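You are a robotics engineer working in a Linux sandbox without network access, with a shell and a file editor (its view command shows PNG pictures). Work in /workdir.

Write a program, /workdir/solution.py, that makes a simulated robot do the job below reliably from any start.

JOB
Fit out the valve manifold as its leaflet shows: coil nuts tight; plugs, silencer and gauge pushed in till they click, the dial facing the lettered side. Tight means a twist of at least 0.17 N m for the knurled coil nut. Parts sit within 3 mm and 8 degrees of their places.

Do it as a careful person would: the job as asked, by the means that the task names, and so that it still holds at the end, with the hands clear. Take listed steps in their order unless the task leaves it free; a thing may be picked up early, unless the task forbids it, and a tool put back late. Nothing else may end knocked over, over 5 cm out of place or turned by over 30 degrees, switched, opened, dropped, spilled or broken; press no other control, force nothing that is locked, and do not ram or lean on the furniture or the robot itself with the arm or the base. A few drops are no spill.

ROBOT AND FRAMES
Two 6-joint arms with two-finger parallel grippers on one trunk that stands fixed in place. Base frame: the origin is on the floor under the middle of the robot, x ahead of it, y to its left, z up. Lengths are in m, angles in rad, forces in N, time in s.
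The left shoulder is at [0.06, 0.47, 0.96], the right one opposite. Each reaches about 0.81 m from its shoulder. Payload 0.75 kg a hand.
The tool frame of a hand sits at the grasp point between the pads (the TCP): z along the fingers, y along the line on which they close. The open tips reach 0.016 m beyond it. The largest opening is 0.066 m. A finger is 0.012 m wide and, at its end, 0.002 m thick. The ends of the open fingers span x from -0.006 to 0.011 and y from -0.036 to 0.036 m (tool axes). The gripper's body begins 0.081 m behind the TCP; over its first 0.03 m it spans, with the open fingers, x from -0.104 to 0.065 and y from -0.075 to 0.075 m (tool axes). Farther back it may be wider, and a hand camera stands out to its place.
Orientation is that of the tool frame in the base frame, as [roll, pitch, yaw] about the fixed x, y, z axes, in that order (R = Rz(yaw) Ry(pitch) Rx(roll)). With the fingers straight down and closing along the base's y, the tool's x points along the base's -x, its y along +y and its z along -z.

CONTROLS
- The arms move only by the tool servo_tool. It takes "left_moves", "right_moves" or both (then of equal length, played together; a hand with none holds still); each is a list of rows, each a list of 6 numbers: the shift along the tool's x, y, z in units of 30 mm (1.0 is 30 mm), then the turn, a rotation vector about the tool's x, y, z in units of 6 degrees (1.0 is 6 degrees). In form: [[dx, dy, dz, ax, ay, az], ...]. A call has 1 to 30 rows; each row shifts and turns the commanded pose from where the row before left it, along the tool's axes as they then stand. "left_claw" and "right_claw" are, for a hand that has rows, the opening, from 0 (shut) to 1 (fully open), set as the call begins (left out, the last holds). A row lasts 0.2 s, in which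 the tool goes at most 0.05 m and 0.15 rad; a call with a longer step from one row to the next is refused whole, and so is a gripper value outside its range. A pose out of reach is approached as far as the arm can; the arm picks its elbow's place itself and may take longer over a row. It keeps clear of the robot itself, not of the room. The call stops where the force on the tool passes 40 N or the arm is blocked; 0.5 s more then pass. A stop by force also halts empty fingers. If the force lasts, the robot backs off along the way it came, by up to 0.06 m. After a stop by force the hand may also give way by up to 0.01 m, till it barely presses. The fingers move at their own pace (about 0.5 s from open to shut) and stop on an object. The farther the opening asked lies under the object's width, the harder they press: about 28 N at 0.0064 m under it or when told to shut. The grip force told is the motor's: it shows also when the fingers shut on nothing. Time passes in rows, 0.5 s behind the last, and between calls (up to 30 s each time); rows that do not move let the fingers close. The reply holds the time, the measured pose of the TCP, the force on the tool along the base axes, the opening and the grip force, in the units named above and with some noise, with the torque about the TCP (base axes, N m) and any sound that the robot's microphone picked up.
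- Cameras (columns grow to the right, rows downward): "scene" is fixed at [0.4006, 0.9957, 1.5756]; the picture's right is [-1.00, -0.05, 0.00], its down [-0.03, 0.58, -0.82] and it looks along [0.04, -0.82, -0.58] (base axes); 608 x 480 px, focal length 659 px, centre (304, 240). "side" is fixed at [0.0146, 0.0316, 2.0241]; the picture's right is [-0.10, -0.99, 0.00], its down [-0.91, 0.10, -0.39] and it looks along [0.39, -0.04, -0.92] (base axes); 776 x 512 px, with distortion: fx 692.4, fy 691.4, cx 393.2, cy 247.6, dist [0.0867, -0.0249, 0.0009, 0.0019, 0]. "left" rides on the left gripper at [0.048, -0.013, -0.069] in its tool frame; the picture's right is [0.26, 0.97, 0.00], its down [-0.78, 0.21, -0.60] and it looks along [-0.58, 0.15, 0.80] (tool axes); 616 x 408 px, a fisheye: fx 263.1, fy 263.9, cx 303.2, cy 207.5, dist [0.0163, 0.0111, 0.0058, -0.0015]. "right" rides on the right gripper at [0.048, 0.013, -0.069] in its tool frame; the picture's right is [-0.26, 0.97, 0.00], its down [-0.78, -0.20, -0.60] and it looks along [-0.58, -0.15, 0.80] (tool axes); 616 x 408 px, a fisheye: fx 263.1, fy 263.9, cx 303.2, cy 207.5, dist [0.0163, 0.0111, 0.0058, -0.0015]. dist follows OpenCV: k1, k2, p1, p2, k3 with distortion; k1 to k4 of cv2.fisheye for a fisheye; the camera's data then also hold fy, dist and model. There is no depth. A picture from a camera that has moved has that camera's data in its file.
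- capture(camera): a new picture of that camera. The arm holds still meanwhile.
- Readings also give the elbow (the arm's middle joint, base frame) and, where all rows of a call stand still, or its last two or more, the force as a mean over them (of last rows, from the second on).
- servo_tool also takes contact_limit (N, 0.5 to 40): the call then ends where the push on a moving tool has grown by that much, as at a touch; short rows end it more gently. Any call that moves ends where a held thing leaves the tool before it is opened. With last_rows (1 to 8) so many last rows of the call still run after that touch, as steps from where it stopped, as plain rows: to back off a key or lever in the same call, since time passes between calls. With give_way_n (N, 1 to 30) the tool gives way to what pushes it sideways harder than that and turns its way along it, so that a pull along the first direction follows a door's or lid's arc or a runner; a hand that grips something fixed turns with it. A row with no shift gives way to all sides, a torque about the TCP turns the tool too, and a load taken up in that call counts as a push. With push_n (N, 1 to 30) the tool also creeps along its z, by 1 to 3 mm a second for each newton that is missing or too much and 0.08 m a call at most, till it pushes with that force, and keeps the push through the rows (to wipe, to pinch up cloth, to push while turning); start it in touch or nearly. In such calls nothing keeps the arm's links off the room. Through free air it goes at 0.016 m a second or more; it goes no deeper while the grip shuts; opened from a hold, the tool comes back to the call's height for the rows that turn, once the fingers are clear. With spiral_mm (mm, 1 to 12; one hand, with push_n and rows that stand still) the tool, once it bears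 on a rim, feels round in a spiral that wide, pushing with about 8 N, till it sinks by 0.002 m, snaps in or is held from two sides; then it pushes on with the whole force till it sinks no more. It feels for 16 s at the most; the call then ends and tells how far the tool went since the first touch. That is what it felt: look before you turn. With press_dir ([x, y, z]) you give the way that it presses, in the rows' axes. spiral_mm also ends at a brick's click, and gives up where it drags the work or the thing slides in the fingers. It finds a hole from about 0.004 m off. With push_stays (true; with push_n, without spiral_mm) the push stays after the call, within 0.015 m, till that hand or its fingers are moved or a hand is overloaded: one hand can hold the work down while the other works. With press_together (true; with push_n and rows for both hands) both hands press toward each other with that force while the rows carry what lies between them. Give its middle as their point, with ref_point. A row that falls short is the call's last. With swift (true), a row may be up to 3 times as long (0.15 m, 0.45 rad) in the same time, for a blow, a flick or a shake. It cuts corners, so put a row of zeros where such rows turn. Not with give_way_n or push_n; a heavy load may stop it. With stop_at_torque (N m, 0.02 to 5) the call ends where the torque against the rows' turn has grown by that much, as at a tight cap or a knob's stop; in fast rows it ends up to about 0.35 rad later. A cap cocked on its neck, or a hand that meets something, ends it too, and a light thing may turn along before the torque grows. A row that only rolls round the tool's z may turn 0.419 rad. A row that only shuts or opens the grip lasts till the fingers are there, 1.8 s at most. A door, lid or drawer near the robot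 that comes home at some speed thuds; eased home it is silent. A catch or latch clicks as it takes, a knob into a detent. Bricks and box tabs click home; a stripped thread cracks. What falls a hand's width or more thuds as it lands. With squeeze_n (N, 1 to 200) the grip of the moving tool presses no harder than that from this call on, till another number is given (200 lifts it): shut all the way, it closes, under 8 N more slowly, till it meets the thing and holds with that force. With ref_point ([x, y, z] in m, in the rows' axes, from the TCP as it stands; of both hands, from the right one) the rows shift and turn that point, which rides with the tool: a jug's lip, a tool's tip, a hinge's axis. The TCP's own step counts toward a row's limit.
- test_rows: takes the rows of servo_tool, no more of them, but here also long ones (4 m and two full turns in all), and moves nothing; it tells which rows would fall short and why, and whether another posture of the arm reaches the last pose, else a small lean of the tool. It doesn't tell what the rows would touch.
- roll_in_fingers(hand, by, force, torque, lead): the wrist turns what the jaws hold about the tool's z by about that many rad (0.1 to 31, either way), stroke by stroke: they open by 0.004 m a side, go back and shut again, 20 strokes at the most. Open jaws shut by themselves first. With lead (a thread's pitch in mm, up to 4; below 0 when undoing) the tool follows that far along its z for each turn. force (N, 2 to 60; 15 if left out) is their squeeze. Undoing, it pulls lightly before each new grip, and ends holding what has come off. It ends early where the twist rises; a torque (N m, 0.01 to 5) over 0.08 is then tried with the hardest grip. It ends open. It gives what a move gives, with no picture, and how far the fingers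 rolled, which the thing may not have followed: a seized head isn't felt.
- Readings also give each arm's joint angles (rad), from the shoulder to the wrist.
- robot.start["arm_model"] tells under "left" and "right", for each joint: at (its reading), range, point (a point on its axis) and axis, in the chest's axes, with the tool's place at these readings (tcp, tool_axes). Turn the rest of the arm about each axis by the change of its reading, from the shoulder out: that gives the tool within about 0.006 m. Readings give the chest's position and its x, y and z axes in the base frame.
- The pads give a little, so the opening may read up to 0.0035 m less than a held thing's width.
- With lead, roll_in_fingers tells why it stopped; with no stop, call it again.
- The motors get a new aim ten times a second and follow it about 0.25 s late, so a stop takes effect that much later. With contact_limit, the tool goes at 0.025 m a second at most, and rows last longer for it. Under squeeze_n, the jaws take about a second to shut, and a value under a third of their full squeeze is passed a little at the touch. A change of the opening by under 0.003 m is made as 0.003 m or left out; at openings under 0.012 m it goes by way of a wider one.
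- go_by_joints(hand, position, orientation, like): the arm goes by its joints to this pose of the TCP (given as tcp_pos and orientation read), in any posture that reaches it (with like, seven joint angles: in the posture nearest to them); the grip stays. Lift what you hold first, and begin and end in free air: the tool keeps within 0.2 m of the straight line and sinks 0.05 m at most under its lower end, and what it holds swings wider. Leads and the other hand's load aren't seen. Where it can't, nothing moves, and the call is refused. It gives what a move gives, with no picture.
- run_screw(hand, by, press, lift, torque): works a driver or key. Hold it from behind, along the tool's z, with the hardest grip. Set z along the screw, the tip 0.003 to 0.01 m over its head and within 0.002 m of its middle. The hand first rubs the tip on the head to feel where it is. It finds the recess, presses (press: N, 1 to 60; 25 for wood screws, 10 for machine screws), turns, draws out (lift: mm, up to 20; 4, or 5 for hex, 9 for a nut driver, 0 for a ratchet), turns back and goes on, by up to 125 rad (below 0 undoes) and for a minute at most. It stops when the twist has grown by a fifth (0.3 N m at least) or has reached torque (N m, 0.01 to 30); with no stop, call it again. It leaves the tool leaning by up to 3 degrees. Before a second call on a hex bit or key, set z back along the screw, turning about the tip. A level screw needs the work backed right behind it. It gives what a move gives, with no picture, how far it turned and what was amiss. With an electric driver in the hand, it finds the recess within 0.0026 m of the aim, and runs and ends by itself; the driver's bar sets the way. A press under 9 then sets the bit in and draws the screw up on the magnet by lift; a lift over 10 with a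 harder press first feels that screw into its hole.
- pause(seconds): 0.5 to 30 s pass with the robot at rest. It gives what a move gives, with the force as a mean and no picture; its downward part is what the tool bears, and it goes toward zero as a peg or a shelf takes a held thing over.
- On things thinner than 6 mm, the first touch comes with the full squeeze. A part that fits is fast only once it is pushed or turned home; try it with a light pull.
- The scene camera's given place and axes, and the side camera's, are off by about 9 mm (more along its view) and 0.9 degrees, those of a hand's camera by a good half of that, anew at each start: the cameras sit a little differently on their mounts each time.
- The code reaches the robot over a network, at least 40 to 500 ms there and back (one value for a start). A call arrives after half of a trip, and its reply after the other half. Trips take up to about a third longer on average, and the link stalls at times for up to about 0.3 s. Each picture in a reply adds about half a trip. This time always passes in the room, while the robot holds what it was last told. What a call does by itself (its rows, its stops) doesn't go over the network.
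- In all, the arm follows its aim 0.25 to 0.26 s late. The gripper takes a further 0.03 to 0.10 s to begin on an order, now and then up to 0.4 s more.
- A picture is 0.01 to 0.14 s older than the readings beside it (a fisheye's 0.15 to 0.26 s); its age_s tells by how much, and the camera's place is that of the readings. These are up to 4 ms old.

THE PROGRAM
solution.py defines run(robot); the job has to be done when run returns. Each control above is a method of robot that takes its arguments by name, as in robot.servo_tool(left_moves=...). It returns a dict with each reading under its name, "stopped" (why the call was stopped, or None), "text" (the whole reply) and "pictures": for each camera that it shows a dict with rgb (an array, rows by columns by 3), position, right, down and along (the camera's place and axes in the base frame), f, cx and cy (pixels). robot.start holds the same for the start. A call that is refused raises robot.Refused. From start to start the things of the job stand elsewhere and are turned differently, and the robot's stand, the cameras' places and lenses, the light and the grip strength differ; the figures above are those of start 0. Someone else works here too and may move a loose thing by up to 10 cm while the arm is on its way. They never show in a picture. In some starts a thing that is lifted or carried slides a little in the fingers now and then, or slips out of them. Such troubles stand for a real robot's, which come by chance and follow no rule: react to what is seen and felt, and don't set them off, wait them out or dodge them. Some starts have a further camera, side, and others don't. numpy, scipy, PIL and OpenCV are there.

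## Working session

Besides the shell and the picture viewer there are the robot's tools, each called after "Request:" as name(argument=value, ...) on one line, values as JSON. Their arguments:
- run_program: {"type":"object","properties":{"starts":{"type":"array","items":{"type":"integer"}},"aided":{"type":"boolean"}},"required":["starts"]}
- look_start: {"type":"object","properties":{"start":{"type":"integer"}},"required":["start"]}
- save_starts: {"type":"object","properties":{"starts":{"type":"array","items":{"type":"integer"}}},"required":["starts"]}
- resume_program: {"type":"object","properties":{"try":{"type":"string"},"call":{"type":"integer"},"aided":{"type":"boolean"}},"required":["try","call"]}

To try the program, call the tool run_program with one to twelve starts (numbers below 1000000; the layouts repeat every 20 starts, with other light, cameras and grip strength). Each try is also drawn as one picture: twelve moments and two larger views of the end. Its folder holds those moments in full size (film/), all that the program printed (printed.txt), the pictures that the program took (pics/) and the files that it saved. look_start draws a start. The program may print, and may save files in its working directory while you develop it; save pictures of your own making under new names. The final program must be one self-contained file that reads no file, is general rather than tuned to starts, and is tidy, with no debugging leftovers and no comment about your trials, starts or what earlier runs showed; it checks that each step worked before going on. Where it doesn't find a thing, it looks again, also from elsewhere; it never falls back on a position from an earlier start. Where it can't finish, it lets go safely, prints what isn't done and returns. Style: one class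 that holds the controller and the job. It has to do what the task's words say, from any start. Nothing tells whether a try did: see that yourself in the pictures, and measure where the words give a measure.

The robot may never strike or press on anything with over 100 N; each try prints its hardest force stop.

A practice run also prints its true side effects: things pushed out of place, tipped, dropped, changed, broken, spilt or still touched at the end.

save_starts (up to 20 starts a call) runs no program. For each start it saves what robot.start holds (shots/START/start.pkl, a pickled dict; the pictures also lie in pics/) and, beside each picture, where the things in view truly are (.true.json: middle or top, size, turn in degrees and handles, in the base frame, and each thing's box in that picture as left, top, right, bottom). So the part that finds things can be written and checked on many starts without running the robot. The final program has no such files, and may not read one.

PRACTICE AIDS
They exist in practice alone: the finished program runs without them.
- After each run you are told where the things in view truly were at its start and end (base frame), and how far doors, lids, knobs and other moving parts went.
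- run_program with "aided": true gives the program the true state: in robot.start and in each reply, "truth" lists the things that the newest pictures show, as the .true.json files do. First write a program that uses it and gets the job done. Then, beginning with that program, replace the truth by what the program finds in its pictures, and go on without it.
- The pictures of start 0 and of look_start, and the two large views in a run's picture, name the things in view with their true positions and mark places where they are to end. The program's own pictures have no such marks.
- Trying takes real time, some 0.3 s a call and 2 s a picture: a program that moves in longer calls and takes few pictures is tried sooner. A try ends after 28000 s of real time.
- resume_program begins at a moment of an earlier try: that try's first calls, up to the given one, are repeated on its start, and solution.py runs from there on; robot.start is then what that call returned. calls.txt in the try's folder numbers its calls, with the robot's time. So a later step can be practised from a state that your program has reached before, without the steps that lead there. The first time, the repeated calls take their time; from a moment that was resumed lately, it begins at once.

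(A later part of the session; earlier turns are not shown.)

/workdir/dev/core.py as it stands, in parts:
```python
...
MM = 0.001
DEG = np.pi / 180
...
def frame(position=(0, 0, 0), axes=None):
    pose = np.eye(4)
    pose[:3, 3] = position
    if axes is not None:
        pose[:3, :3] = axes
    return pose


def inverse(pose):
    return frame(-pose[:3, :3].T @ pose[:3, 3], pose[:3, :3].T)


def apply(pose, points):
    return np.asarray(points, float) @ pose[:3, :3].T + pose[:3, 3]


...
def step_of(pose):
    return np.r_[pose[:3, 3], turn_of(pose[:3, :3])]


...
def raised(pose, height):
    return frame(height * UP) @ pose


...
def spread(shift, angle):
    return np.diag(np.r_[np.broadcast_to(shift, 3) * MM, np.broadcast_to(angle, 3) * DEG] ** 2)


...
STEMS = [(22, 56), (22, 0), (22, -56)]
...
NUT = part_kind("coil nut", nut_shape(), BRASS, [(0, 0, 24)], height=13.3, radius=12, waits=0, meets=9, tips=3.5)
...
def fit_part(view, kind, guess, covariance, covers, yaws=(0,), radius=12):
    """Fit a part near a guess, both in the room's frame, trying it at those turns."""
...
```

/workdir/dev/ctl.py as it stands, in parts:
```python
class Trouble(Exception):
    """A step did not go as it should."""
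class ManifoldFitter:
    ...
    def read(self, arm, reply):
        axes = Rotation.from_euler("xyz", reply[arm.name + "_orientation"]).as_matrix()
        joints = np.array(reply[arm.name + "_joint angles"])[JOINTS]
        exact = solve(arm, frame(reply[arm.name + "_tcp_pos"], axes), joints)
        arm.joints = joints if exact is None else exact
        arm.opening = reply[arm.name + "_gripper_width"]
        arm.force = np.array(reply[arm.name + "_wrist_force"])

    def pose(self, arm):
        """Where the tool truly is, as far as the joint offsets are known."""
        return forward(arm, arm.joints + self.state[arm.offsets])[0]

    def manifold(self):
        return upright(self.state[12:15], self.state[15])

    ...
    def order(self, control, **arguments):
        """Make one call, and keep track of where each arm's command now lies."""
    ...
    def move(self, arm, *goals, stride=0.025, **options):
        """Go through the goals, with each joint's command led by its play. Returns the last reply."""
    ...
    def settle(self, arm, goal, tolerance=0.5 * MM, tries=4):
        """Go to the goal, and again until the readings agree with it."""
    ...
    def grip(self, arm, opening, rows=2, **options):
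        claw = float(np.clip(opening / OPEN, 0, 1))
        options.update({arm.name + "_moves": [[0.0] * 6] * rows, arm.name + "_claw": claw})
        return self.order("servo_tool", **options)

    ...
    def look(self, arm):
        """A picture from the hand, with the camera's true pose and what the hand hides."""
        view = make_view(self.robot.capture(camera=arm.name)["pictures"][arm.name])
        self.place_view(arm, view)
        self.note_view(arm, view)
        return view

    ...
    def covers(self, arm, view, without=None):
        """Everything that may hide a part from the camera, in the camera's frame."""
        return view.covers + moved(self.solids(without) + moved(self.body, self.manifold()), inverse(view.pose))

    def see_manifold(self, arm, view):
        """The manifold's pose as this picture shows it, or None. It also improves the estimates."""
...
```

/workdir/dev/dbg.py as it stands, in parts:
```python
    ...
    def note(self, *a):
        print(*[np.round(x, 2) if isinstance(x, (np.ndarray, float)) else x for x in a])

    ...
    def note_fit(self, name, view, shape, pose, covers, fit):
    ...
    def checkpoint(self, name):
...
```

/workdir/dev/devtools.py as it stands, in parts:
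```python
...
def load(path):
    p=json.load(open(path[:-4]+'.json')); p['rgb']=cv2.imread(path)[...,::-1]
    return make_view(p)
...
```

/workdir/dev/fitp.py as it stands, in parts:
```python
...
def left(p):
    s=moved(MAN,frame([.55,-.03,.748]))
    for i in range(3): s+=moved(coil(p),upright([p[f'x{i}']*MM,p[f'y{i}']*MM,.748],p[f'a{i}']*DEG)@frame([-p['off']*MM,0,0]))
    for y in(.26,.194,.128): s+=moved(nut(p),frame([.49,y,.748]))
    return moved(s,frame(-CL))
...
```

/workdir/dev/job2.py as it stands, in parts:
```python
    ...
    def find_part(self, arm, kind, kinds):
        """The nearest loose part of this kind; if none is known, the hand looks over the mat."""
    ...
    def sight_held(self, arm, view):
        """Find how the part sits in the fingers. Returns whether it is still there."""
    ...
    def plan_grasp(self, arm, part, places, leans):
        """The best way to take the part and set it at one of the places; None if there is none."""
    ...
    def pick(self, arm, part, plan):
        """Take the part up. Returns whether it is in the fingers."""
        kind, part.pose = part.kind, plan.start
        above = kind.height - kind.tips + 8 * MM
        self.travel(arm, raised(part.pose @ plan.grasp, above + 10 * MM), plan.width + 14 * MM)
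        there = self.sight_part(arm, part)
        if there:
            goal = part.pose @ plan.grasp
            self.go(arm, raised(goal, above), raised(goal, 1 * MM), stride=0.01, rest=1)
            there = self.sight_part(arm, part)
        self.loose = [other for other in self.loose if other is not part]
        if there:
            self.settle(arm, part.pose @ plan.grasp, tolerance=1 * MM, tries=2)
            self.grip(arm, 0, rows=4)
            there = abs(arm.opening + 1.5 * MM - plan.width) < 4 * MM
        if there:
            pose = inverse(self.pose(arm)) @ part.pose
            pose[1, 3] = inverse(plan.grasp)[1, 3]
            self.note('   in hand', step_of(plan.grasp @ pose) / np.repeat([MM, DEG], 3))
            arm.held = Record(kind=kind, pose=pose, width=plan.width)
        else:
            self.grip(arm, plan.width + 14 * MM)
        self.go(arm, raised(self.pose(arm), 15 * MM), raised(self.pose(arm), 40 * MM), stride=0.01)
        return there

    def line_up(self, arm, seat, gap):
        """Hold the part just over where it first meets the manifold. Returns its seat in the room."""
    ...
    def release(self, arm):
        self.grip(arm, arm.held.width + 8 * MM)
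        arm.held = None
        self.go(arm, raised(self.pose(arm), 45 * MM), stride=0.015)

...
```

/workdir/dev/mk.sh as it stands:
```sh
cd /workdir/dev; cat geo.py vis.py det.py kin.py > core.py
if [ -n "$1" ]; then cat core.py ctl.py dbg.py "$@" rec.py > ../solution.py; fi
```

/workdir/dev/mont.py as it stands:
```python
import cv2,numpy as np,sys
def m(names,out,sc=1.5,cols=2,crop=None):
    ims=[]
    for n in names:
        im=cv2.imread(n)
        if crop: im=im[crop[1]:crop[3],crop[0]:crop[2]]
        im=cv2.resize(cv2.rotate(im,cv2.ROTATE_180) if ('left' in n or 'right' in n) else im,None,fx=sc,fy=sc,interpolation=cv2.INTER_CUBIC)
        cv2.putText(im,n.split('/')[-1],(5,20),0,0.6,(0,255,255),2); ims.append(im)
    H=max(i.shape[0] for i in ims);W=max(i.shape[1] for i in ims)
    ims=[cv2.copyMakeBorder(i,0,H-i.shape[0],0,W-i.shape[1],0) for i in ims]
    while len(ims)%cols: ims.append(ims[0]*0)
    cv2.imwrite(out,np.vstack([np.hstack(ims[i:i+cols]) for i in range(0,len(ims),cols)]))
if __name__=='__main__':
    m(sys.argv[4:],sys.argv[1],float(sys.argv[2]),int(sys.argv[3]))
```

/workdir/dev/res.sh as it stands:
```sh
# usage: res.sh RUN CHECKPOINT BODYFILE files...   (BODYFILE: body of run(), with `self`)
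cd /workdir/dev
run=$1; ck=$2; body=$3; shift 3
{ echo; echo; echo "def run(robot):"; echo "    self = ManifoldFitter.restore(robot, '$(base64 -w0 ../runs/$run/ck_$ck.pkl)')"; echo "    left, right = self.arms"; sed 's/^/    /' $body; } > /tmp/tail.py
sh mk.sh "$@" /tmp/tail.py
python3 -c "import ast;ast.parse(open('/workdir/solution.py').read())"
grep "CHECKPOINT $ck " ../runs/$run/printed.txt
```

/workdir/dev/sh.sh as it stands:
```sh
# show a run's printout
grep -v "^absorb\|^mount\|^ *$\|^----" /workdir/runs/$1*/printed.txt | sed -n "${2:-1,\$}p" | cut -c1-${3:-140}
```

```bash
cd /workdir/dev; sh sh.sh 018 22,150 150 | grep -v "^spot\|^settle"
```

```text
 #10[154] l servo 5  p [572.2 265.1 816.9] F [-2  0 -8] w 29.4 g 33 Tz -0.06 
 #11[158] l servo 17  p [418.9  12.4 875.5] F [-10  15  -2] w 29.4 g 33 Tz 0.01 
fit014 held coil sup 0.86 166 [421.39  12.88 841.57] [ 1.08 -0.   -0.58]
   held change [ 0.89 -0.16  0.14 -0.13 -0.1   0.1 ]
fit015 manifold sup 0.85 787 [400.39  65.09 744.63] [ 0.16  0.03 -1.3 ]
   line [ 0.14  4.42 57.11  1.04 -0.01  0.71]
 #13[161] l servo 3  p [420.    6.4 870.3] F [0 0 2] w 29.4 g 33 Tz 0.04 
fit016 held coil sup 0.86 166 [422.7    6.14 836.35] [-0.14 -0.26 -1.32]
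   held change [ 0.   -0.06  0.   -0.12  0.01  0.01]
fit017 manifold sup 0.84 787 [400.6   64.43 744.82] [ 0.09  0.01 -1.3 ]
   line [ 1.4  -1.7  51.62 -0.15 -0.27 -0.02]
 #15[164] l servo 3  p [418.3   7.3 865.4] F [  7 -10  -3] w 29.4 g 32 Tz 0.02 
   line [-0.56 -0.66 46.77 -0.05  0.08  0.04]
 #16[166] l servo 5  p [418.1   7.6 845.3] F [ 2 -4  3] w 29.4 g 34 Tz 0.05 
   line [-0.83 -0.21 26.68  0.16  0.1   0.16]
 #17[168] l servo 5  p [418.7   7.1 819.3] F [ 0 -3 11] w 29.4 g 33 Tz 0.03 
   line [-0.19 -0.86  0.69 -0.2   0.    0.06]
 #18[170] l servo 2 {'left_claw': 0.5681818181818182} p [418.9   7.5 814.8] F [ 2 -3  4] w 37.3 g 0 Tz 0.05 
 #19[172] l servo 4  p [418.9   9.2 853.8] F [-1  2 -6] w 37.3 g 0 Tz -0.03 
plan 4.56 [0.   0.   0.03 0.   3.14 0.  ] [0.57 0.2  0.74]
 #20[178] l servo 16 {'left_claw': 0.6590909090909092} p [573.6 198.2 815.1] F [ 5 -3  4] w 43.2 g 0 Tz -0.02 
fit018 coil sup 0.97 174 [574.02 200.16 745.09] [-0.03 -0.12 -7.47]
 #22[181] l servo 5  p [572.9 200.5 774.6] F [ 4 -2  4] w 43.2 g 0 Tz 0.00 
fit019 coil sup 0.9 169 [574.16 200.3  744.78] [-0.   -0.05 -7.46]
 #24[183] l servo 2  p [571.8 200.7 771.1] F [10 -4 -4] w 43.2 g 0 Tz 0.03 
 #25[185] l servo 2  p [571.9 199.4 774.1] F [-3  1 -7] w 43.2 g 0 Tz 0.01 
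 #26[187] l servo 4 {'left_claw': 0.0} p [573.5 199.2 778.1] F [0 0 0] w 29.4 g 33 Tz 0.00 
   in hand [ 0.56  0.   -0.73  0.06 -0.13 -0.2 ]
 #27[189] l servo 5  p [572.9 199.8 815.4] F [-2  0 -8] w 29.4 g 33 Tz 0.00 
 #28[193] l servo 14  p [422.5  63.6 881.2] F [-1  3  1] w 29.4 g 33 Tz -0.01 
fit020 held coil sup 0.78 169 [424.46  63.31 849.39] [-0.08 -0.84 -1.1 ]
   held change [ 1.18 -0.16  1.47  0.02 -0.22  0.08]
fit021 manifold sup 0.84 699 [400.81  64.2  744.3 ] [ 0.17  0.01 -1.28]
   line [ 1.65 -0.22 65.09 -0.09 -0.84  0.18]
 #30[196] l servo 5  p [420.6  64.7 868.2] F [ 2 -2  3] w 29.4 g 33 Tz -0.02 
fit022 held coil sup 0.72 169 [422.14  64.65 836.33] [ 0.21 -0.08 -1.16]
   held change [-0.    0.04  0.03 -0.02 -0.06 -0.01]
fit023 manifold sup 0.86 633 [400.63  64.55 744.36] [ 0.17  0.1  -1.23]
   line [-0.57  0.7  52.01  0.19 -0.08  0.07]
 #32[199] l servo 3  p [420.5  65.1 862.1] F [ 2 -4  4] w 29.4 g 33 Tz -0.02 
   line [-0.67  1.05 45.83  0.07 -0.2   0.04]
 #33[200] l servo 4  p [420.7  64.  844.5] F [ 1 -2  4] w 29.4 g 33 Tz -0.01 
   line [-0.54 -0.2  28.29 -0.17  0.09 -0.01]
 #34[202] l servo 5  p [420.6  64.  817.1] F [ 1 -1  9] w 29.4 g 33 Tz -0.08 
   line [-0.63 -0.17  0.82 -0.08  0.06 -0.12]
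 #35[204] l servo 2 {'left_claw': 0.5681818181818182} p [419.4  65.9 811.5] F [ 3 -5  4] w 37.3 g 0 Tz -0.02 
 #36[206] l servo 4  p [417.4  68.2 848.5] F [-2  1 -6] w 37.3 g 0 Tz 0.00 
plan 12.55 [-0.    0.    0.03  0.    2.79  0.  ] [0.58 0.13 0.74]
 #37[213] l servo 21 {'left_claw': 0.6590909090909092} p [574.3 138.1 817.2] F [ 2 -1  5] w 43.2 g 0 Tz -0.11 
fit024 coil sup 1.0 168 [575.1  133.41 746.08] [  0.07   0.01 -79.41]
 #39[216] l servo 5  p [572.4 136.9 777.9] F [ 4 -2  4] w 43.2 g 0 Tz -0.10 
fit025 coil sup 0.93 163 [574.2  134.04 745.2 ] [ -0.09  -0.04 -79.35]
 #41[218] l servo 2  p [572.6 138.5 776.3] F [18 -9 -6] w 43.2 g 0 Tz -0.01 
 #42[220] l servo 2  p [573.2 137.4 779.9] F [ 22 -11  -4] w 43.2 g 0 Tz -0.15 
 #43[222] l servo 4 {'left_claw': 0.0} p [572.2 137.6 780.7] F [ 6 -3  0] w 29.4 g 33 Tz 0.04 
   in hand [-0.11  0.   -1.21  0.41  0.11 -0.38]
 #44[224] l servo 5  p [571.8 137.8 820.9] F [-10   5   0] w 0.0 g 25 Tz 0.03 stopped in row 5 (left hand): the held thing left the tool; the commande
TROUBLE the left arm was stopped: stopped in row 5 (left hand): the held thing left the tool; the commanded pose is now the measured one
 #45[228] l servo 12 {'left_claw': 1.0} p [476.4 241.  924.3] F [13 -7  0] w 65.9 g 0 Tz -0.03 
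plan 12.59 [-0.    0.    0.03  0.    2.79  0.  ] [0.58 0.15 0.74]
 #47[236] l servo 13 {'left_claw': 0.6590909090909092} p [572.5 150.8 812. ] F [ 4 -3  4] w 44.0 g 0 Tz -0.12 
fit026 coil sup 1.0 169 [572.93 145.8  745.04] [  0.02   0.02 -78.99]
 #49[239] l servo 5  p [570.5 151.2 775.5] F [ 4 -2  4] w 44.0 g 0 Tz -0.06 
fit027 coil sup 0.93 162 [572.84 145.83 745.05] [  0.07  -0.07 -79.09]
 #51[242] l servo 2  p [570.2 150.4 776.1] F [10 -4 -5] w 44.0 g 0 Tz -0.08 
 #52[243] l servo 2  p [572.4 149.2 780.5] F [-5  2 -5] w 44.0 g 0 Tz 0.16 
 #53[245] l servo 4 {'left_claw': 0.0} p [572.6 148.9 781.4] F [ 4 -2 -1] w 29.4 g 33 Tz -0.05 
   in hand [-1.04  0.   -2.13 -0.11  0.22  0.01]
 #54[247] l servo 5  p [571.3 149.8 816.8] F [ 2 -1 -7] w 29.4 g 33 Tz 0.08 
 #55[253] l servo 22  p [421.2 120.7 879.3] F [ 5 -5  1] w 29.4 g 33 Tz 0.10 
fit028 held coil sup 0.85 164 [424.3  120.76 843.36] [ 0.34 -0.27 -0.95]
   held change [-0.03 -0.19  0.42 -0.01 -0.11 -0.01]
fit029 manifold sup 0.9 296 [400.72  63.28 745.81] [-0.28  0.08 -1.31]
   line [ 0.22  1.78 57.85  0.37 -0.25  0.36]
 #57[256] l servo 3  p [421.1 120.3 875.1] F [-1  1  3] w 29.4 g 33 Tz 0.04 
fit030 held coil sup 0.85 164 [424.3  120.17 839.13] [ 0.14 -0.34 -1.36]
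   held change [-0.03 -0.03  0.02 -0.06  0.02 -0.03]
fit031 manifold sup 0.88 287 [400.41  63.61 746.13] [-0.28  0.25 -1.4 ]
   line [ 0.33  0.91 53.37  0.16 -0.33  0.05]
 #59[258] l servo 3  p [420.4 118.8 868.9] F [ 2 -2  4] w 29.4 g 33 Tz 0.07 
   line [-0.47 -0.93 47.03 -0.18 -0.05 -0.14]
 #60[260] l servo 5  p [421.  119.9 852.3] F [ 2 -2  3] w 29.4 g 33 Tz 0.10 
   line [ 0.01  0.19 30.5  -0.21  0.05 -0.15]
 #61[263] l servo 6  p [420.9 119.9 822.5] F [ 2 -2  6] w 29.4 g 33 Tz 0.06 
   line [ 0.04  0.28  0.69 -0.06 -0.19  0.38]
 #62[264] l servo 2 {'left_claw': 0.5681818181818182} p [420.9 119.7 820.3] F [ 3 -3  4] w 37.3 g 0 Tz 0.14 
 #63[266] l servo 4  p [420.6 120.7 860.9] F [-1  1 -7] w 37.3 g 0 Tz -0.08 
fit032 manifold sup 0.77 225 [400.21  63.85 746.  ] [-0.22  0.4  -1.43]
CHECKPOINT C call 64
```

```bash
cd /workdir/runs/018_start6; ls . film | head -60; cd /workdir/dev; python3 mont.py /tmp/m.png 0.5 2 ../runs/018_start6/fit023.jpg ../runs/018_start6/fit029.jpg ../runs/018_start6/fit030.jpg ../runs/018_start6/fit032.jpg
```

```text
.:
calls.txt
ck_C.pkl
film
film.png
fit012.jpg
fit013.jpg
fit014.jpg
fit015.jpg
fit016.jpg
fit017.jpg
fit018.jpg
fit019.jpg
fit020.jpg
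fit021.jpg
fit022.jpg
fit023.jpg
fit024.jpg
fit025.jpg
fit026.jpg
fit027.jpg
fit028.jpg
fit029.jpg
fit030.jpg
fit031.jpg
fit032.jpg
log.pkl
pics
printed.txt
solution.py
views.pkl

film:
00_123s.png
01_133s.png
02_143s.png
03_161s.png
04_172s.png
05_181s.png
06_193s.png
07_204s.png
08_216s.png
09_242s.png
10_256s.png
11_267s.png
```

View /tmp/m.png

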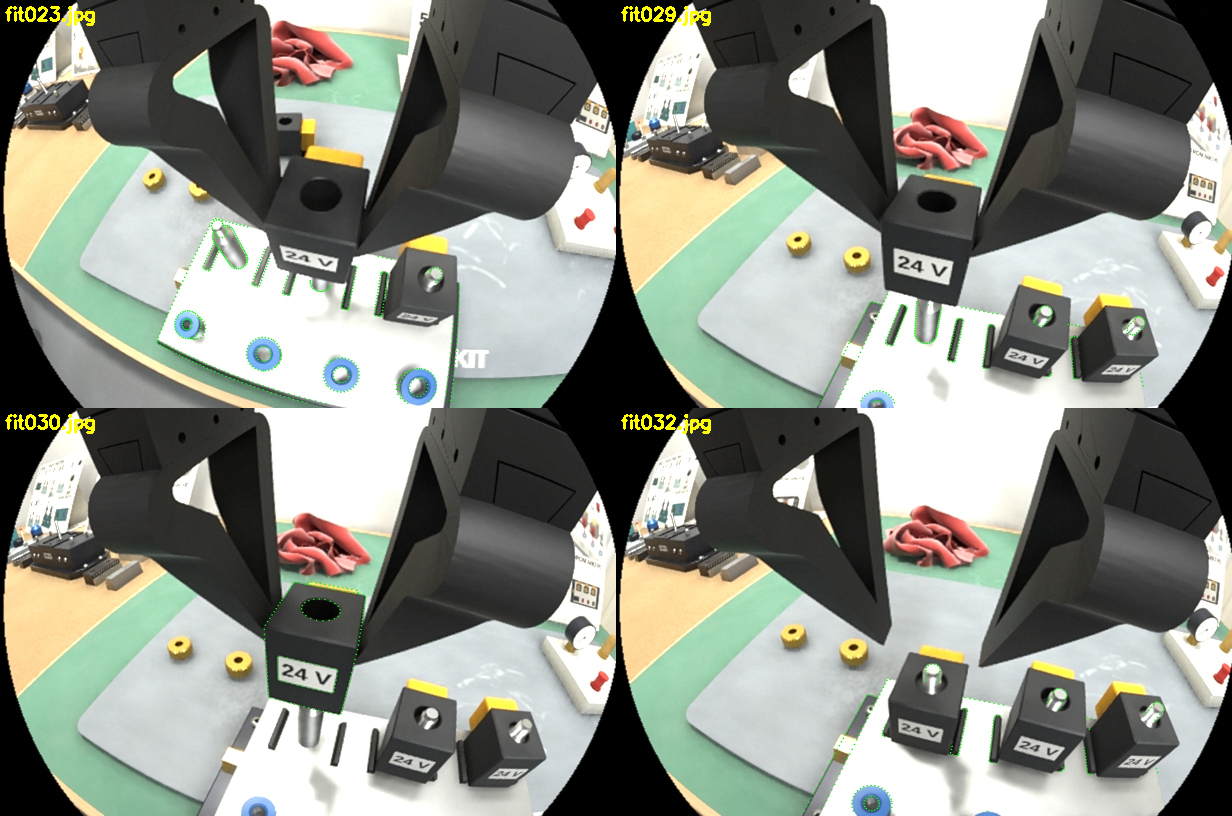

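```bash
cd /workdir/dev; python3 - <<'E'
s=open('job2.py').read()
s=s.replace("self.grip(arm, arm.held.width + 8 * MM)","self.grip(arm, arm.held.width + 16 * MM)")
s=s.replace("""            self.settle(arm, part.pose @ plan.grasp, tolerance=1 * MM, tries=2)
""","""            self.note('   pick miss', step_of(inverse(part.pose @ plan.grasp) @ self.pose(arm)) / np.repeat([MM, DEG], 3))
""").replace("raised(goal, above), raised(goal, 1 * MM), stride=0.01, rest=1)","raised(goal, above), raised(goal, 12 * MM), raised(goal, 1.5 * MM), stride=0.007, rest=1)")
open('job2.py','w').write(s)
E
cat > b.py <<'E'
arm = left
x, y = STEMS[0]
seat = frame(np.array([x, y, 76]) * MM)
for attempt in range(3):
    try:
        part = self.find_part(arm, NUT, (NUT,))
        plan = self.plan_grasp(arm, part, [self.manifold() @ seat], (0,))
        self.note('plan', plan.cost, step_of(plan.grasp), plan.start[:3, 3])
        seat = inverse(self.manifold()) @ plan.end
        if not self.pick(arm, part, plan):
            raise Trouble('pick')
        place = self.line_up(arm, seat, 2 * MM)
        break
    except Trouble as t:
        print('TROUBLE', t)
        if left.opening > 0.003: raise
        left.held = None; self.loose = []
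self.place = place
self.checkpoint('N')
def line():
    self.note('   line', step_of(inverse(place) @ self.pose(arm) @ arm.held.pose) / np.repeat([MM, DEG], 3), arm.joints)
self.move(arm, raised(place, 6 * MM) @ inverse(arm.held.pose), stride=0.002); line()
r = self.order('servo_tool', left_moves=[[0.0] * 6] * 8, push_n=4); line()
self.sight_held(arm, self.look(arm))
for k in range(3):
    r = self.order('roll_in_fingers', hand='left', by=31, force=15, torque=0.25, lead=1.0); line()
    print(r['text'][-400:])
    v = self.look(arm)
    self.see_manifold(arm, v)
    if 'tight' in r['text']: break
E
sh res.sh 018_start6 C b.py job1.py job2.py; tail -2 ../runs/018_start6/calls.txt
```

```text
CHECKPOINT C call 64
117 265.9 s servo_tool
118 266.4 s capture
```

Request:
resume_program(try="018_start6", call=118)

```text
start 6: the program ran to its end; ended at 460 s after 20 calls; force stops 0; side effects: vm nut0 is still touched; picture: runs/019_start6/film.png
truly, at the start (base frame, m): solenoid coil middle [0.572, 0.267, 0.766], turned -20.0 degrees; solenoid coil middle [0.577, 0.193, 0.766], turned -98.0 degrees; solenoid coil middle [0.571, 0.121, 0.766], turned -170.0 degrees; knurled coil nut middle [0.49, 0.26, 0.755], turned -90.0 degrees; knurled coil nut middle [0.49, 0.194, 0.755], turned -90.0 degrees; knurled coil nut middle [0.49, 0.128, 0.755], turned -90.0 degrees; pressure gauge middle [0.59, -0.21, 0.787], turned -90.0 degrees; blanking plug middle [0.52, -0.21, 0.772], turned -90.0 degrees; blanking plug middle [0.52, -0.29, 0.772], turned -90.0 degrees; bronze silencer middle [0.59, -0.29, 0.78], turned -90.0 degrees; valve manifold middle [0.55, -0.03, 0.79], turned -90.0 degrees; valve kit board middle [0.52, -0.03, 0.754], turned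 -90.0 degrees
truly, at the end (base frame, m): solenoid coil middle [0.421, 0.012, 0.806], turned -89.0 degrees; solenoid coil middle [0.422, 0.068, 0.806], turned -90.0 degrees; solenoid coil middle [0.567, 0.122, 0.766], turned -170.0 degrees; knurled coil nut middle [0.415, 0.124, 0.838], turned -36.0 degrees; knurled coil nut middle [0.489, 0.195, 0.755], turned -90.0 degrees; knurled coil nut middle [0.489, 0.129, 0.755], turned -90.0 degrees; pressure gauge middle [0.589, -0.21, 0.787], turned -90.0 degrees; blanking plug middle [0.519, -0.209, 0.772], turned -90.0 degrees; blanking plug middle [0.519, -0.289, 0.772], turned -90.0 degrees; bronze silencer middle [0.589, -0.29, 0.78], turned -90.0 degrees; valve manifold middle [0.393, 0.068, 0.79], turned -90.0 degrees; valve kit board middle [0.519, -0.029, 0.754], turned -90.0 degrees; towel middle [0.796, 0.195, 0.759], its own corners [[0.779, 0.186, 0.741], [0.737, 0.111, 0.752], [0.846, 0.11, 0.741], [0.881, 0.313, 0.741]], 25% lying open; sliding jaw middle [0.61, 0.478, 0.751], turned 92.0 degrees; clamping knob middle [0.697, 0.458, 0.758], turned -90.0 degrees
0.024, 1.396, 0.086]
right_elbow: [0.063, -0.4699, 1.266]
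chest position: [-0.0001, 0.0001, 0.9599]
chest axes: [[1.0, 0.0, 0.0], [0.0, 1.0, 0.0], [0.0, 0.0, 1.0]]
fingers rolled: 0.873
strokes: 4
stopped: the arm has no room for the strokes
fit042 manifold sup 0.69 484 [397.83  72.21 745.57] [-0.28  0.22  0.48]
absorb 1.1 [ -1.39   2.88   5.28 -29.09 -19.68 -37.37] [398.27  72.2  745.34   8.15]
-------------------------------------------------------------------------------------------------------------------------------------------------------------------------------------------------------------------------------------------------------------------------------------------------------------------------------------------------------------------------------------------------------------------------------------------------------------------------------------------------------------------------------------------------------------------------------------------------------------------------------------------------------------------------------------------------------------------------------------------------------------------------------------------------------------------------------------------------------------------------------------------------------------------------------------------------------------------------------------------------------------------------------------------------------------------------------------------------------------------------------------------------------------------------------------------------------------------------------------------------------------------------------------------------------------------------------------------------------------------------------------------------------------------------------------------------------------------------------------------------------------------------------------------------------------------------------------------------------------------------------------------------------------------------------------------------------------------------------------------------------------------------------------------------------------------------------------------------------------------------------------------------------------------------------------------------------------------------------------------------------------------------------------------------------------------------------------------------------------------------------------------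-----------------------------------------
```

```bash
cd /workdir/dev; sh sh.sh 019 1,150 230 | grep -v "^spot\|^settle\|^left_\|^right_\|^chest"
```

```text
plan 4.72 [0.   0.   0.02 0.   3.14 0.  ] [0.5  0.27 0.74]
 #1[277] l servo 16 {'left_claw': 0.5757575757575757} p [499.8 260.  811.7] F [ 1 -1  5] w 37.0 g 0 Tz -0.02 
fit033 coil nut sup 0.91 140 [494.18 265.24 745.17] [  0.     0.02 -30.  ]
 #3[281] l servo 9  p [494.  264.9 765.9] F [ 0 -1  4] w 37.0 g 0 Tz -0.01 
fit034 coil nut sup 0.92 130 [493.57 265.47 745.91] [  0.14  -0.05 -30.  ]
   pick miss [-0.65 -0.31  0.09  0.18  0.06 -0.04]
 #5[284] l servo 4 {'left_claw': 0.0} p [494.  265.3 765.3] F [-2  0  5] w 23.5 g 33 Tz -0.01 
   in hand [-0.42  0.    0.68  0.18 -0.06 -0.04]
 #6[287] l servo 5  p [492.9 265.9 801.7] F [-2  0 -7] w 23.5 g 33 Tz -0.03 
 #7[290] l servo 13  p [426.2 118.2 868.1] F [ 2 -2  4] w 23.5 g 33 Tz -0.01 
fit035 held coil nut sup 0.75 99 [426.09 118.33 848.02] [  0.67   0.63 -45.83]
   held change [ 0.24 -0.02 -0.7   0.04  0.92 -0.01]
fit036 manifold sup 0.82 438 [398.95  72.13 745.  ] [0.11 0.03 0.46]
   line [10.85 -3.1  26.92  0.36  0.81 -1.29]
 #9[294] l servo 5  p [419.2 128.7 853.9] F [ 12 -11  -3] w 23.5 g 33 Tz 0.03 
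fit037 held coil nut sup 0.81 102 [419.09 128.69 833.88] [ -0.     0.31 -44.29]
   held change [-0.07 -0.    0.08 -0.03 -0.08 -0.01]
fit038 manifold sup 0.71 465 [398.81  72.11 744.83] [0.22 0.2  0.39]
   line [-1.65 -0.62 12.91 -0.12  0.27  0.32]
 #11[296] l servo 2  p [421.8 127.5 854.2] F [-7  7  1] w 23.5 g 33 Tz 0.06 
   line [ 1.34  0.38 13.16  0.03 -0.57 -0.11]
CHECKPOINT N call 11
 #12[298] l servo 4  p [421.3 127.9 850.3] F [ 3 -4 14] w 23.2 g 33 Tz -0.14 
   line [ 0.6   0.33  9.27  0.13 -0.33 -0.23] [0.76 0.6  1.38 0.03 1.15 0.01]
 #13[301] l servo 8 {'push_n': 4} p [421.2 127.9 850.4] F [ 3 -4  9] w 23.2 g 33 Tz -0.16 
   line [ 0.53  0.26  9.37  0.13 -0.33 -0.23] [0.76 0.6  1.38 0.03 1.15 0.01]
fit039 held coil nut sup 0.9 96 [420.52 128.47 830.3 ] [  0.31   0.42 -44.84]
   held change [-1.03 -0.03 -0.03 -0.    0.83 -0.  ]
 #15[401] l roll_ 0 {'by': 31, 'force': 15, 'torque': 0.25, 'lead': 1.0} p [418.9 122.6 828.1] F [ 1 -1  2] w 65.9 g 0 Tz -0.01 
   line [   3.59   -4.61  -12.9     1.94    1.6  -177.83] [ 0.78  0.66  1.36  0.01  1.14 -3.06]
st_force: [0.2, 0.6, 0.0]
fingers rolled: 4.014
strokes: 6
fit040 manifold sup 0.69 485 [398.07  72.34 745.34] [-0.32 -0.11  0.49]
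 #17[431] l roll_ 0 {'by': 31, 'force': 15, 'torque': 0.25, 'lead': 1.0} p [422.1 129.8 830.6] F [-1  2  0] w 20.5 g 13 Tz 0.03 the arm has no room for the strokes
   line [  -0.41    3.8   -10.36    0.78    2.72 -111.99] [ 0.76  0.66  1.35  0.01  1.17 -1.93]
0.2, -0.3, -0.8]
fingers rolled: 0.052
strokes: 3
stopped: the arm has no room for the strokes
fit041 manifold sup 0.69 308 [397.53  71.79 745.11] [-0.09  0.3   0.51]
 #19[459] l roll_ 0 {'by': 31, 'force': 15, 'torque': 0.25, 'lead': 1.0} p [421.3 128.5 828.2] F [ 4 -4  2] w 20.0 g 13 Tz -0.01 the arm has no room for the strokes
   line [   0.81    1.71  -12.81    1.21    1.93 -152.73] [ 0.77  0.66  1.36  0.01  1.15 -2.63]
: [-0.4, -0.2, 0.0]
fingers rolled: 0.873
strokes: 4
stopped: the arm has no room for the strokes
fit042 manifold sup 0.69 484 [397.83  72.21 745.57] [-0.28  0.22  0.48]
```

```bash
cd /workdir/dev; python3 - <<'E'
import pickle
log=pickle.load(open('../runs/019_start6/log.pkl','rb'))
for i in (15,17):
    print(log[i][0],log[i][1]); print('\n'.join(l for l in log[i][2]['text'].split('\n') if not l.startswith(('right','chest')))); print(list(log[i][2].keys()))
E
ls ../runs/019_start6/film; tail -22 ../runs/019_start6/calls.txt | tr '\n' ';'
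```

```text
roll_in_fingers {'hand': 'left', 'by': 31, 'force': 15, 'torque': 0.25, 'lead': 1.0}
time: 401.3
left_tcp_pos: [0.4133, 0.1197, 0.831]
left_orientation: [3.138, 0.019, -0.691]
left_wrist_force: [1.3, -0.8, 1.7]
left_mean force: [2.96, -2.46, 2.54]
left_wrist_torque: [-0.06, 0.02, -0.01]
left_gripper_width: 0.0659
left_gripper_force: 0.0
left_joint angles: [0.778, 0.658, 0.0, 1.36, 0.007, 1.14, -3.058]
left_elbow: [0.2241, 0.308, 1.161]
fingers rolled: 4.014
strokes: 6
['stopped', 'text', 'time', 'left_tcp_pos', 'left_orientation', 'left_wrist_force', 'left_mean force', 'left_wrist_torque', 'left_gripper_width', 'left_gripper_force', 'left_joint angles', 'left_elbow', 'right_tcp_pos', 'right_orientation', 'right_wrist_force', 'right_mean force', 'right_wrist_torque', 'right_gripper_width', 'right_gripper_force', 'right_joint angles', 'right_elbow', 'chest position', 'chest axes', 'fingers rolled', 'strokes', 'pictures']
roll_in_fingers {'hand': 'left', 'by': 31, 'force': 15, 'torque': 0.25, 'lead': 1.0}
time: 431.2
left_tcp_pos: [0.4166, 0.1267, 0.8336]
left_orientation: [-3.11, 0.023, 0.458]
left_wrist_force: [-1.0, 1.8, -0.5]
left_wrist_torque: [0.04, -0.07, 0.03]
left_gripper_width: 0.0205
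left_gripper_force: 13.0
left_joint angles: [0.763, 0.66, 0.0, 1.349, 0.01, 1.169, -1.927]
left_elbow: [0.2268, 0.31, 1.16]
fingers rolled: 0.052
strokes: 3
stopped: the arm has no room for the strokes
['stopped', 'text', 'time', 'left_tcp_pos', 'left_orientation', 'left_wrist_force', 'left_wrist_torque', 'left_gripper_width', 'left_gripper_force', 'left_joint angles', 'left_elbow', 'right_tcp_pos', 'right_orientation', 'right_wrist_force', 'right_wrist_torque', 'right_gripper_width', 'right_gripper_force', 'right_joint angles', 'right_elbow', 'chest position', 'chest axes', 'fingers rolled', 'strokes', 'pictures']
00_123s.png
01_143s.png
02_152s.png
03_172s.png
04_193s.png
05_216s.png
06_227s.png
07_255s.png
08_284s.png
09_401s.png
10_431s.png
11_460s.png
117 270.1 s servo_tool;118 270.6 s capture;119 276.8 s servo_tool;120 277.4 s capture;121 281.2 s servo_tool;122 281.8 s capture;123 284.5 s servo_tool;124 286.6 s servo_tool;125 290.2 s servo_tool;126 290.8 s capture;127 293.9 s servo_tool;128 294.4 s capture;129 296.5 s servo_tool;130 298.4 s servo_tool;131 301.0 s servo_tool;132 301.5 s capture;133 401.3 s roll_in_fingers;134 401.9 s capture;135 431.2 s roll_in_fingers;136 431.6 s capture;137 458.6 s roll_in_fingers;138 459.1 s capture;
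```

View /workdir/runs/019_start6/film.png

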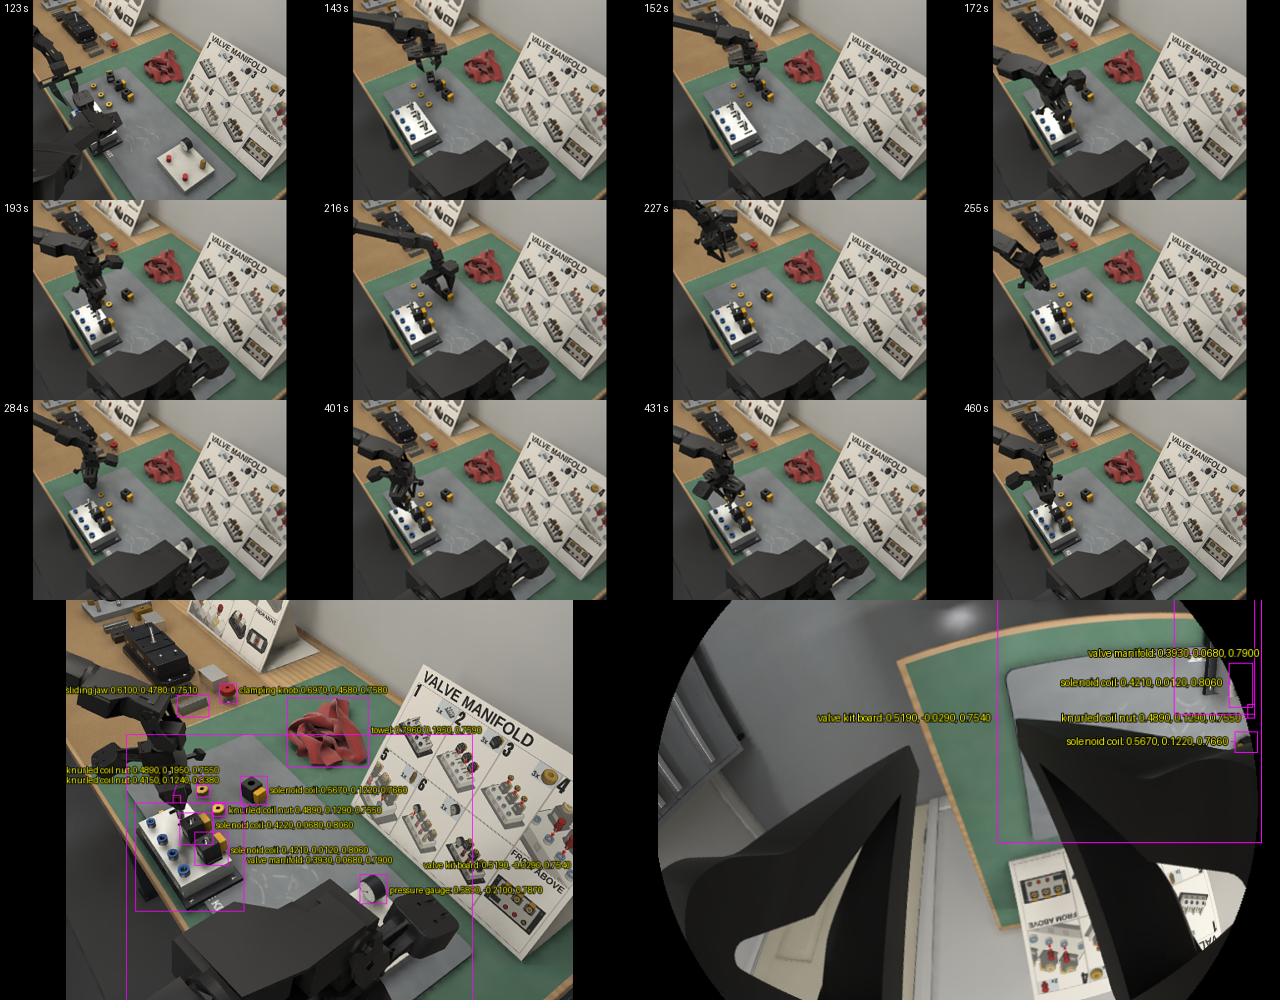

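```bash
cd /workdir/dev; cat > b.py <<'E'
arm = left
x, y = STEMS[1]
seat = frame(np.array([x, y, 76]) * MM)
self.fitted = self.fitted[:2]
print(arm.limits)
for attempt in range(3):
    try:
        part = self.find_part(arm, NUT, (NUT,))
        plan = self.plan_grasp(arm, part, [self.manifold() @ seat], (0,))
        seat = inverse(self.manifold()) @ plan.end
        if not self.pick(arm, part, plan):
            raise Trouble('pick')
        place = self.line_up(arm, seat, 2 * MM)
        break
    except Trouble as t:
        print('TROUBLE', t)
        if left.opening > 0.003: raise
        left.held = None; self.loose = []
def line():
    self.note('   line', step_of(inverse(place) @ self.pose(arm) @ arm.held.pose) / np.repeat([MM, DEG], 3), arm.joints[5])
def roll(to, **kw):
    n = int(abs(to - arm.joints[5]) / 0.41) + 1
    a = (to - arm.joints[5]) / n
    arm.aim = np.r_[arm.aim[:5], arm.aim[5] + n * a]
    return self.order('servo_tool', left_moves=[[0, 0, 0, 0, 0, a / (6 * DEG)]] * n, **kw)
def nut():
    v = self.look(arm)
    seen = self.see_manifold(arm, v)
    M = seen if seen is not None else self.manifold()
    guess = M @ frame(np.array([x, y, 81]) * MM)
    f = fit_part(v, NUT, guess, spread((2, 2, 5), (2, 2, 0.1)), self.covers(arm, v), radius=16)
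    self.note_fit('nut', v, NUT.shape, inverse(v.pose) @ f.pose, self.covers(arm, v), f)
    self.note('NUT', step_of(inverse(M @ frame(np.array([x, y, 76]) * MM)) @ f.pose) / np.repeat([MM, DEG], 3), 'tool', apply(inverse(M @ frame(np.array([x, y, 76]) * MM)), self.pose(arm)[:3, 3]) / MM)
self.move(arm, raised(place, 7 * MM) @ inverse(arm.held.pose), stride=0.002); line()
for k in range(8):
    r = roll(2.9, stop_at_torque=0.15); line()
    self.grip(arm, 34 * MM)
    roll(0.0)
    nut()
    roll(-2.9)
    self.grip(arm, 0)
E
sh res.sh 018_start6 C b.py job1.py job2.py
```

```text
CHECKPOINT C call 64
```

Request:
resume_program(try="018_start6", call=118)

```text
start 6: the program ran to its end; ended at 368 s after 60 calls; force stops 0; side effects: vm nut0 is still touched; vm coil1 is still touched; picture: runs/020_start6/film.png
truly, at the start (base frame, m): solenoid coil middle [0.572, 0.267, 0.766], turned -20.0 degrees; solenoid coil middle [0.577, 0.193, 0.766], turned -98.0 degrees; solenoid coil middle [0.571, 0.121, 0.766], turned -170.0 degrees; knurled coil nut middle [0.49, 0.26, 0.755], turned -90.0 degrees; knurled coil nut middle [0.49, 0.194, 0.755], turned -90.0 degrees; knurled coil nut middle [0.49, 0.128, 0.755], turned -90.0 degrees; pressure gauge middle [0.59, -0.21, 0.787], turned -90.0 degrees; blanking plug middle [0.52, -0.21, 0.772], turned -90.0 degrees; blanking plug middle [0.52, -0.29, 0.772], turned -90.0 degrees; bronze silencer middle [0.59, -0.29, 0.78], turned -90.0 degrees; valve manifold middle [0.55, -0.03, 0.79], turned -90.0 degrees; valve kit board middle [0.52, -0.03, 0.754], turned -90.0 degrees
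truly, at the end (base frame, m): solenoid coil middle [0.42, 0.012, 0.807], turned -89.0 degrees; solenoid coil middle [0.42, 0.068, 0.807], turned -88.0 degrees; solenoid coil middle [0.567, 0.121, 0.766], turned -169.0 degrees; knurled coil nut middle [0.412, 0.068, 0.839], turned 81.0 degrees; knurled coil nut middle [0.489, 0.194, 0.755], turned -90.0 degrees; knurled coil nut middle [0.489, 0.128, 0.755], turned -90.0 degrees; pressure gauge middle [0.589, -0.21, 0.787], turned -90.0 degrees; blanking plug middle [0.519, -0.29, 0.772], turned -90.0 degrees; bronze silencer middle [0.589, -0.29, 0.78], turned -90.0 degrees; valve manifold middle [0.391, 0.068, 0.791], turned -90.0 degrees; valve kit board middle [0.519, -0.03, 0.754], turned -90.0 degrees; towel middle [0.796, 0.195, 0.759], its own corners [[0.779, 0.186, 0.741], [0.737, 0.111, 0.752], [0.846, 0.11, 0.741], [0.881, 0.313, 0.741]], 25% lying open
.21  0.49]
absorb 1.4 [ -2.15   3.16   5.51 -27.87 -18.79 -38.48] [397.74  73.1  745.14   7.81]
fit054 nut sup 0.92 106 [419.29  72.55 830.21] [-1.26 -0.6   0.49]
NUT [ 0.56 -0.49  8.99 -1.16 -0.4   0.  ] tool [-5.19 -3.98 20.21]
 #59[361] l servo 1  p [413.2  69.3 839.9] F [14 -7  3] w 34.8 g 4 Tz 0.05 
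 #60[367] l servo 2 {'left_claw': 0.0} p [412.4  69.  840.5] F [6 6 1] w 32.7 g 33 Tz -0.15 
------------------------------------------------------------------------------------------------------------------------------------------------------------------------------------------------------------------------------------------------------------------------------------------------------------------------------------------------------------------------------------------------------------------------------------------------------------------------------------------------------------------------------------------------------------------------------------------------------------------------------------------------------------------------------------------------------------------------------------------------------------------------------------------------------------------------------------------------------------------------------------------------------------------------------------------------------------------------------------------------------------------------------------------------------------------------------------------------------------------------------------------------------------------------------------------------------------------------------------------------------------------------------------------------------------------------------------------------------------------------------------------------------------------------------------------------------------------------------------------------------------------------------------------------------------------------------------------------------------------------------------------------------------------------------------------------------------------------------------------------------------------------------------------------------------------------------------------------------------------------------------------------------------------------------------------------------------------------------------------------------------------------------------------------------------------------------------------------------------------------------------------------------------------------------------
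```

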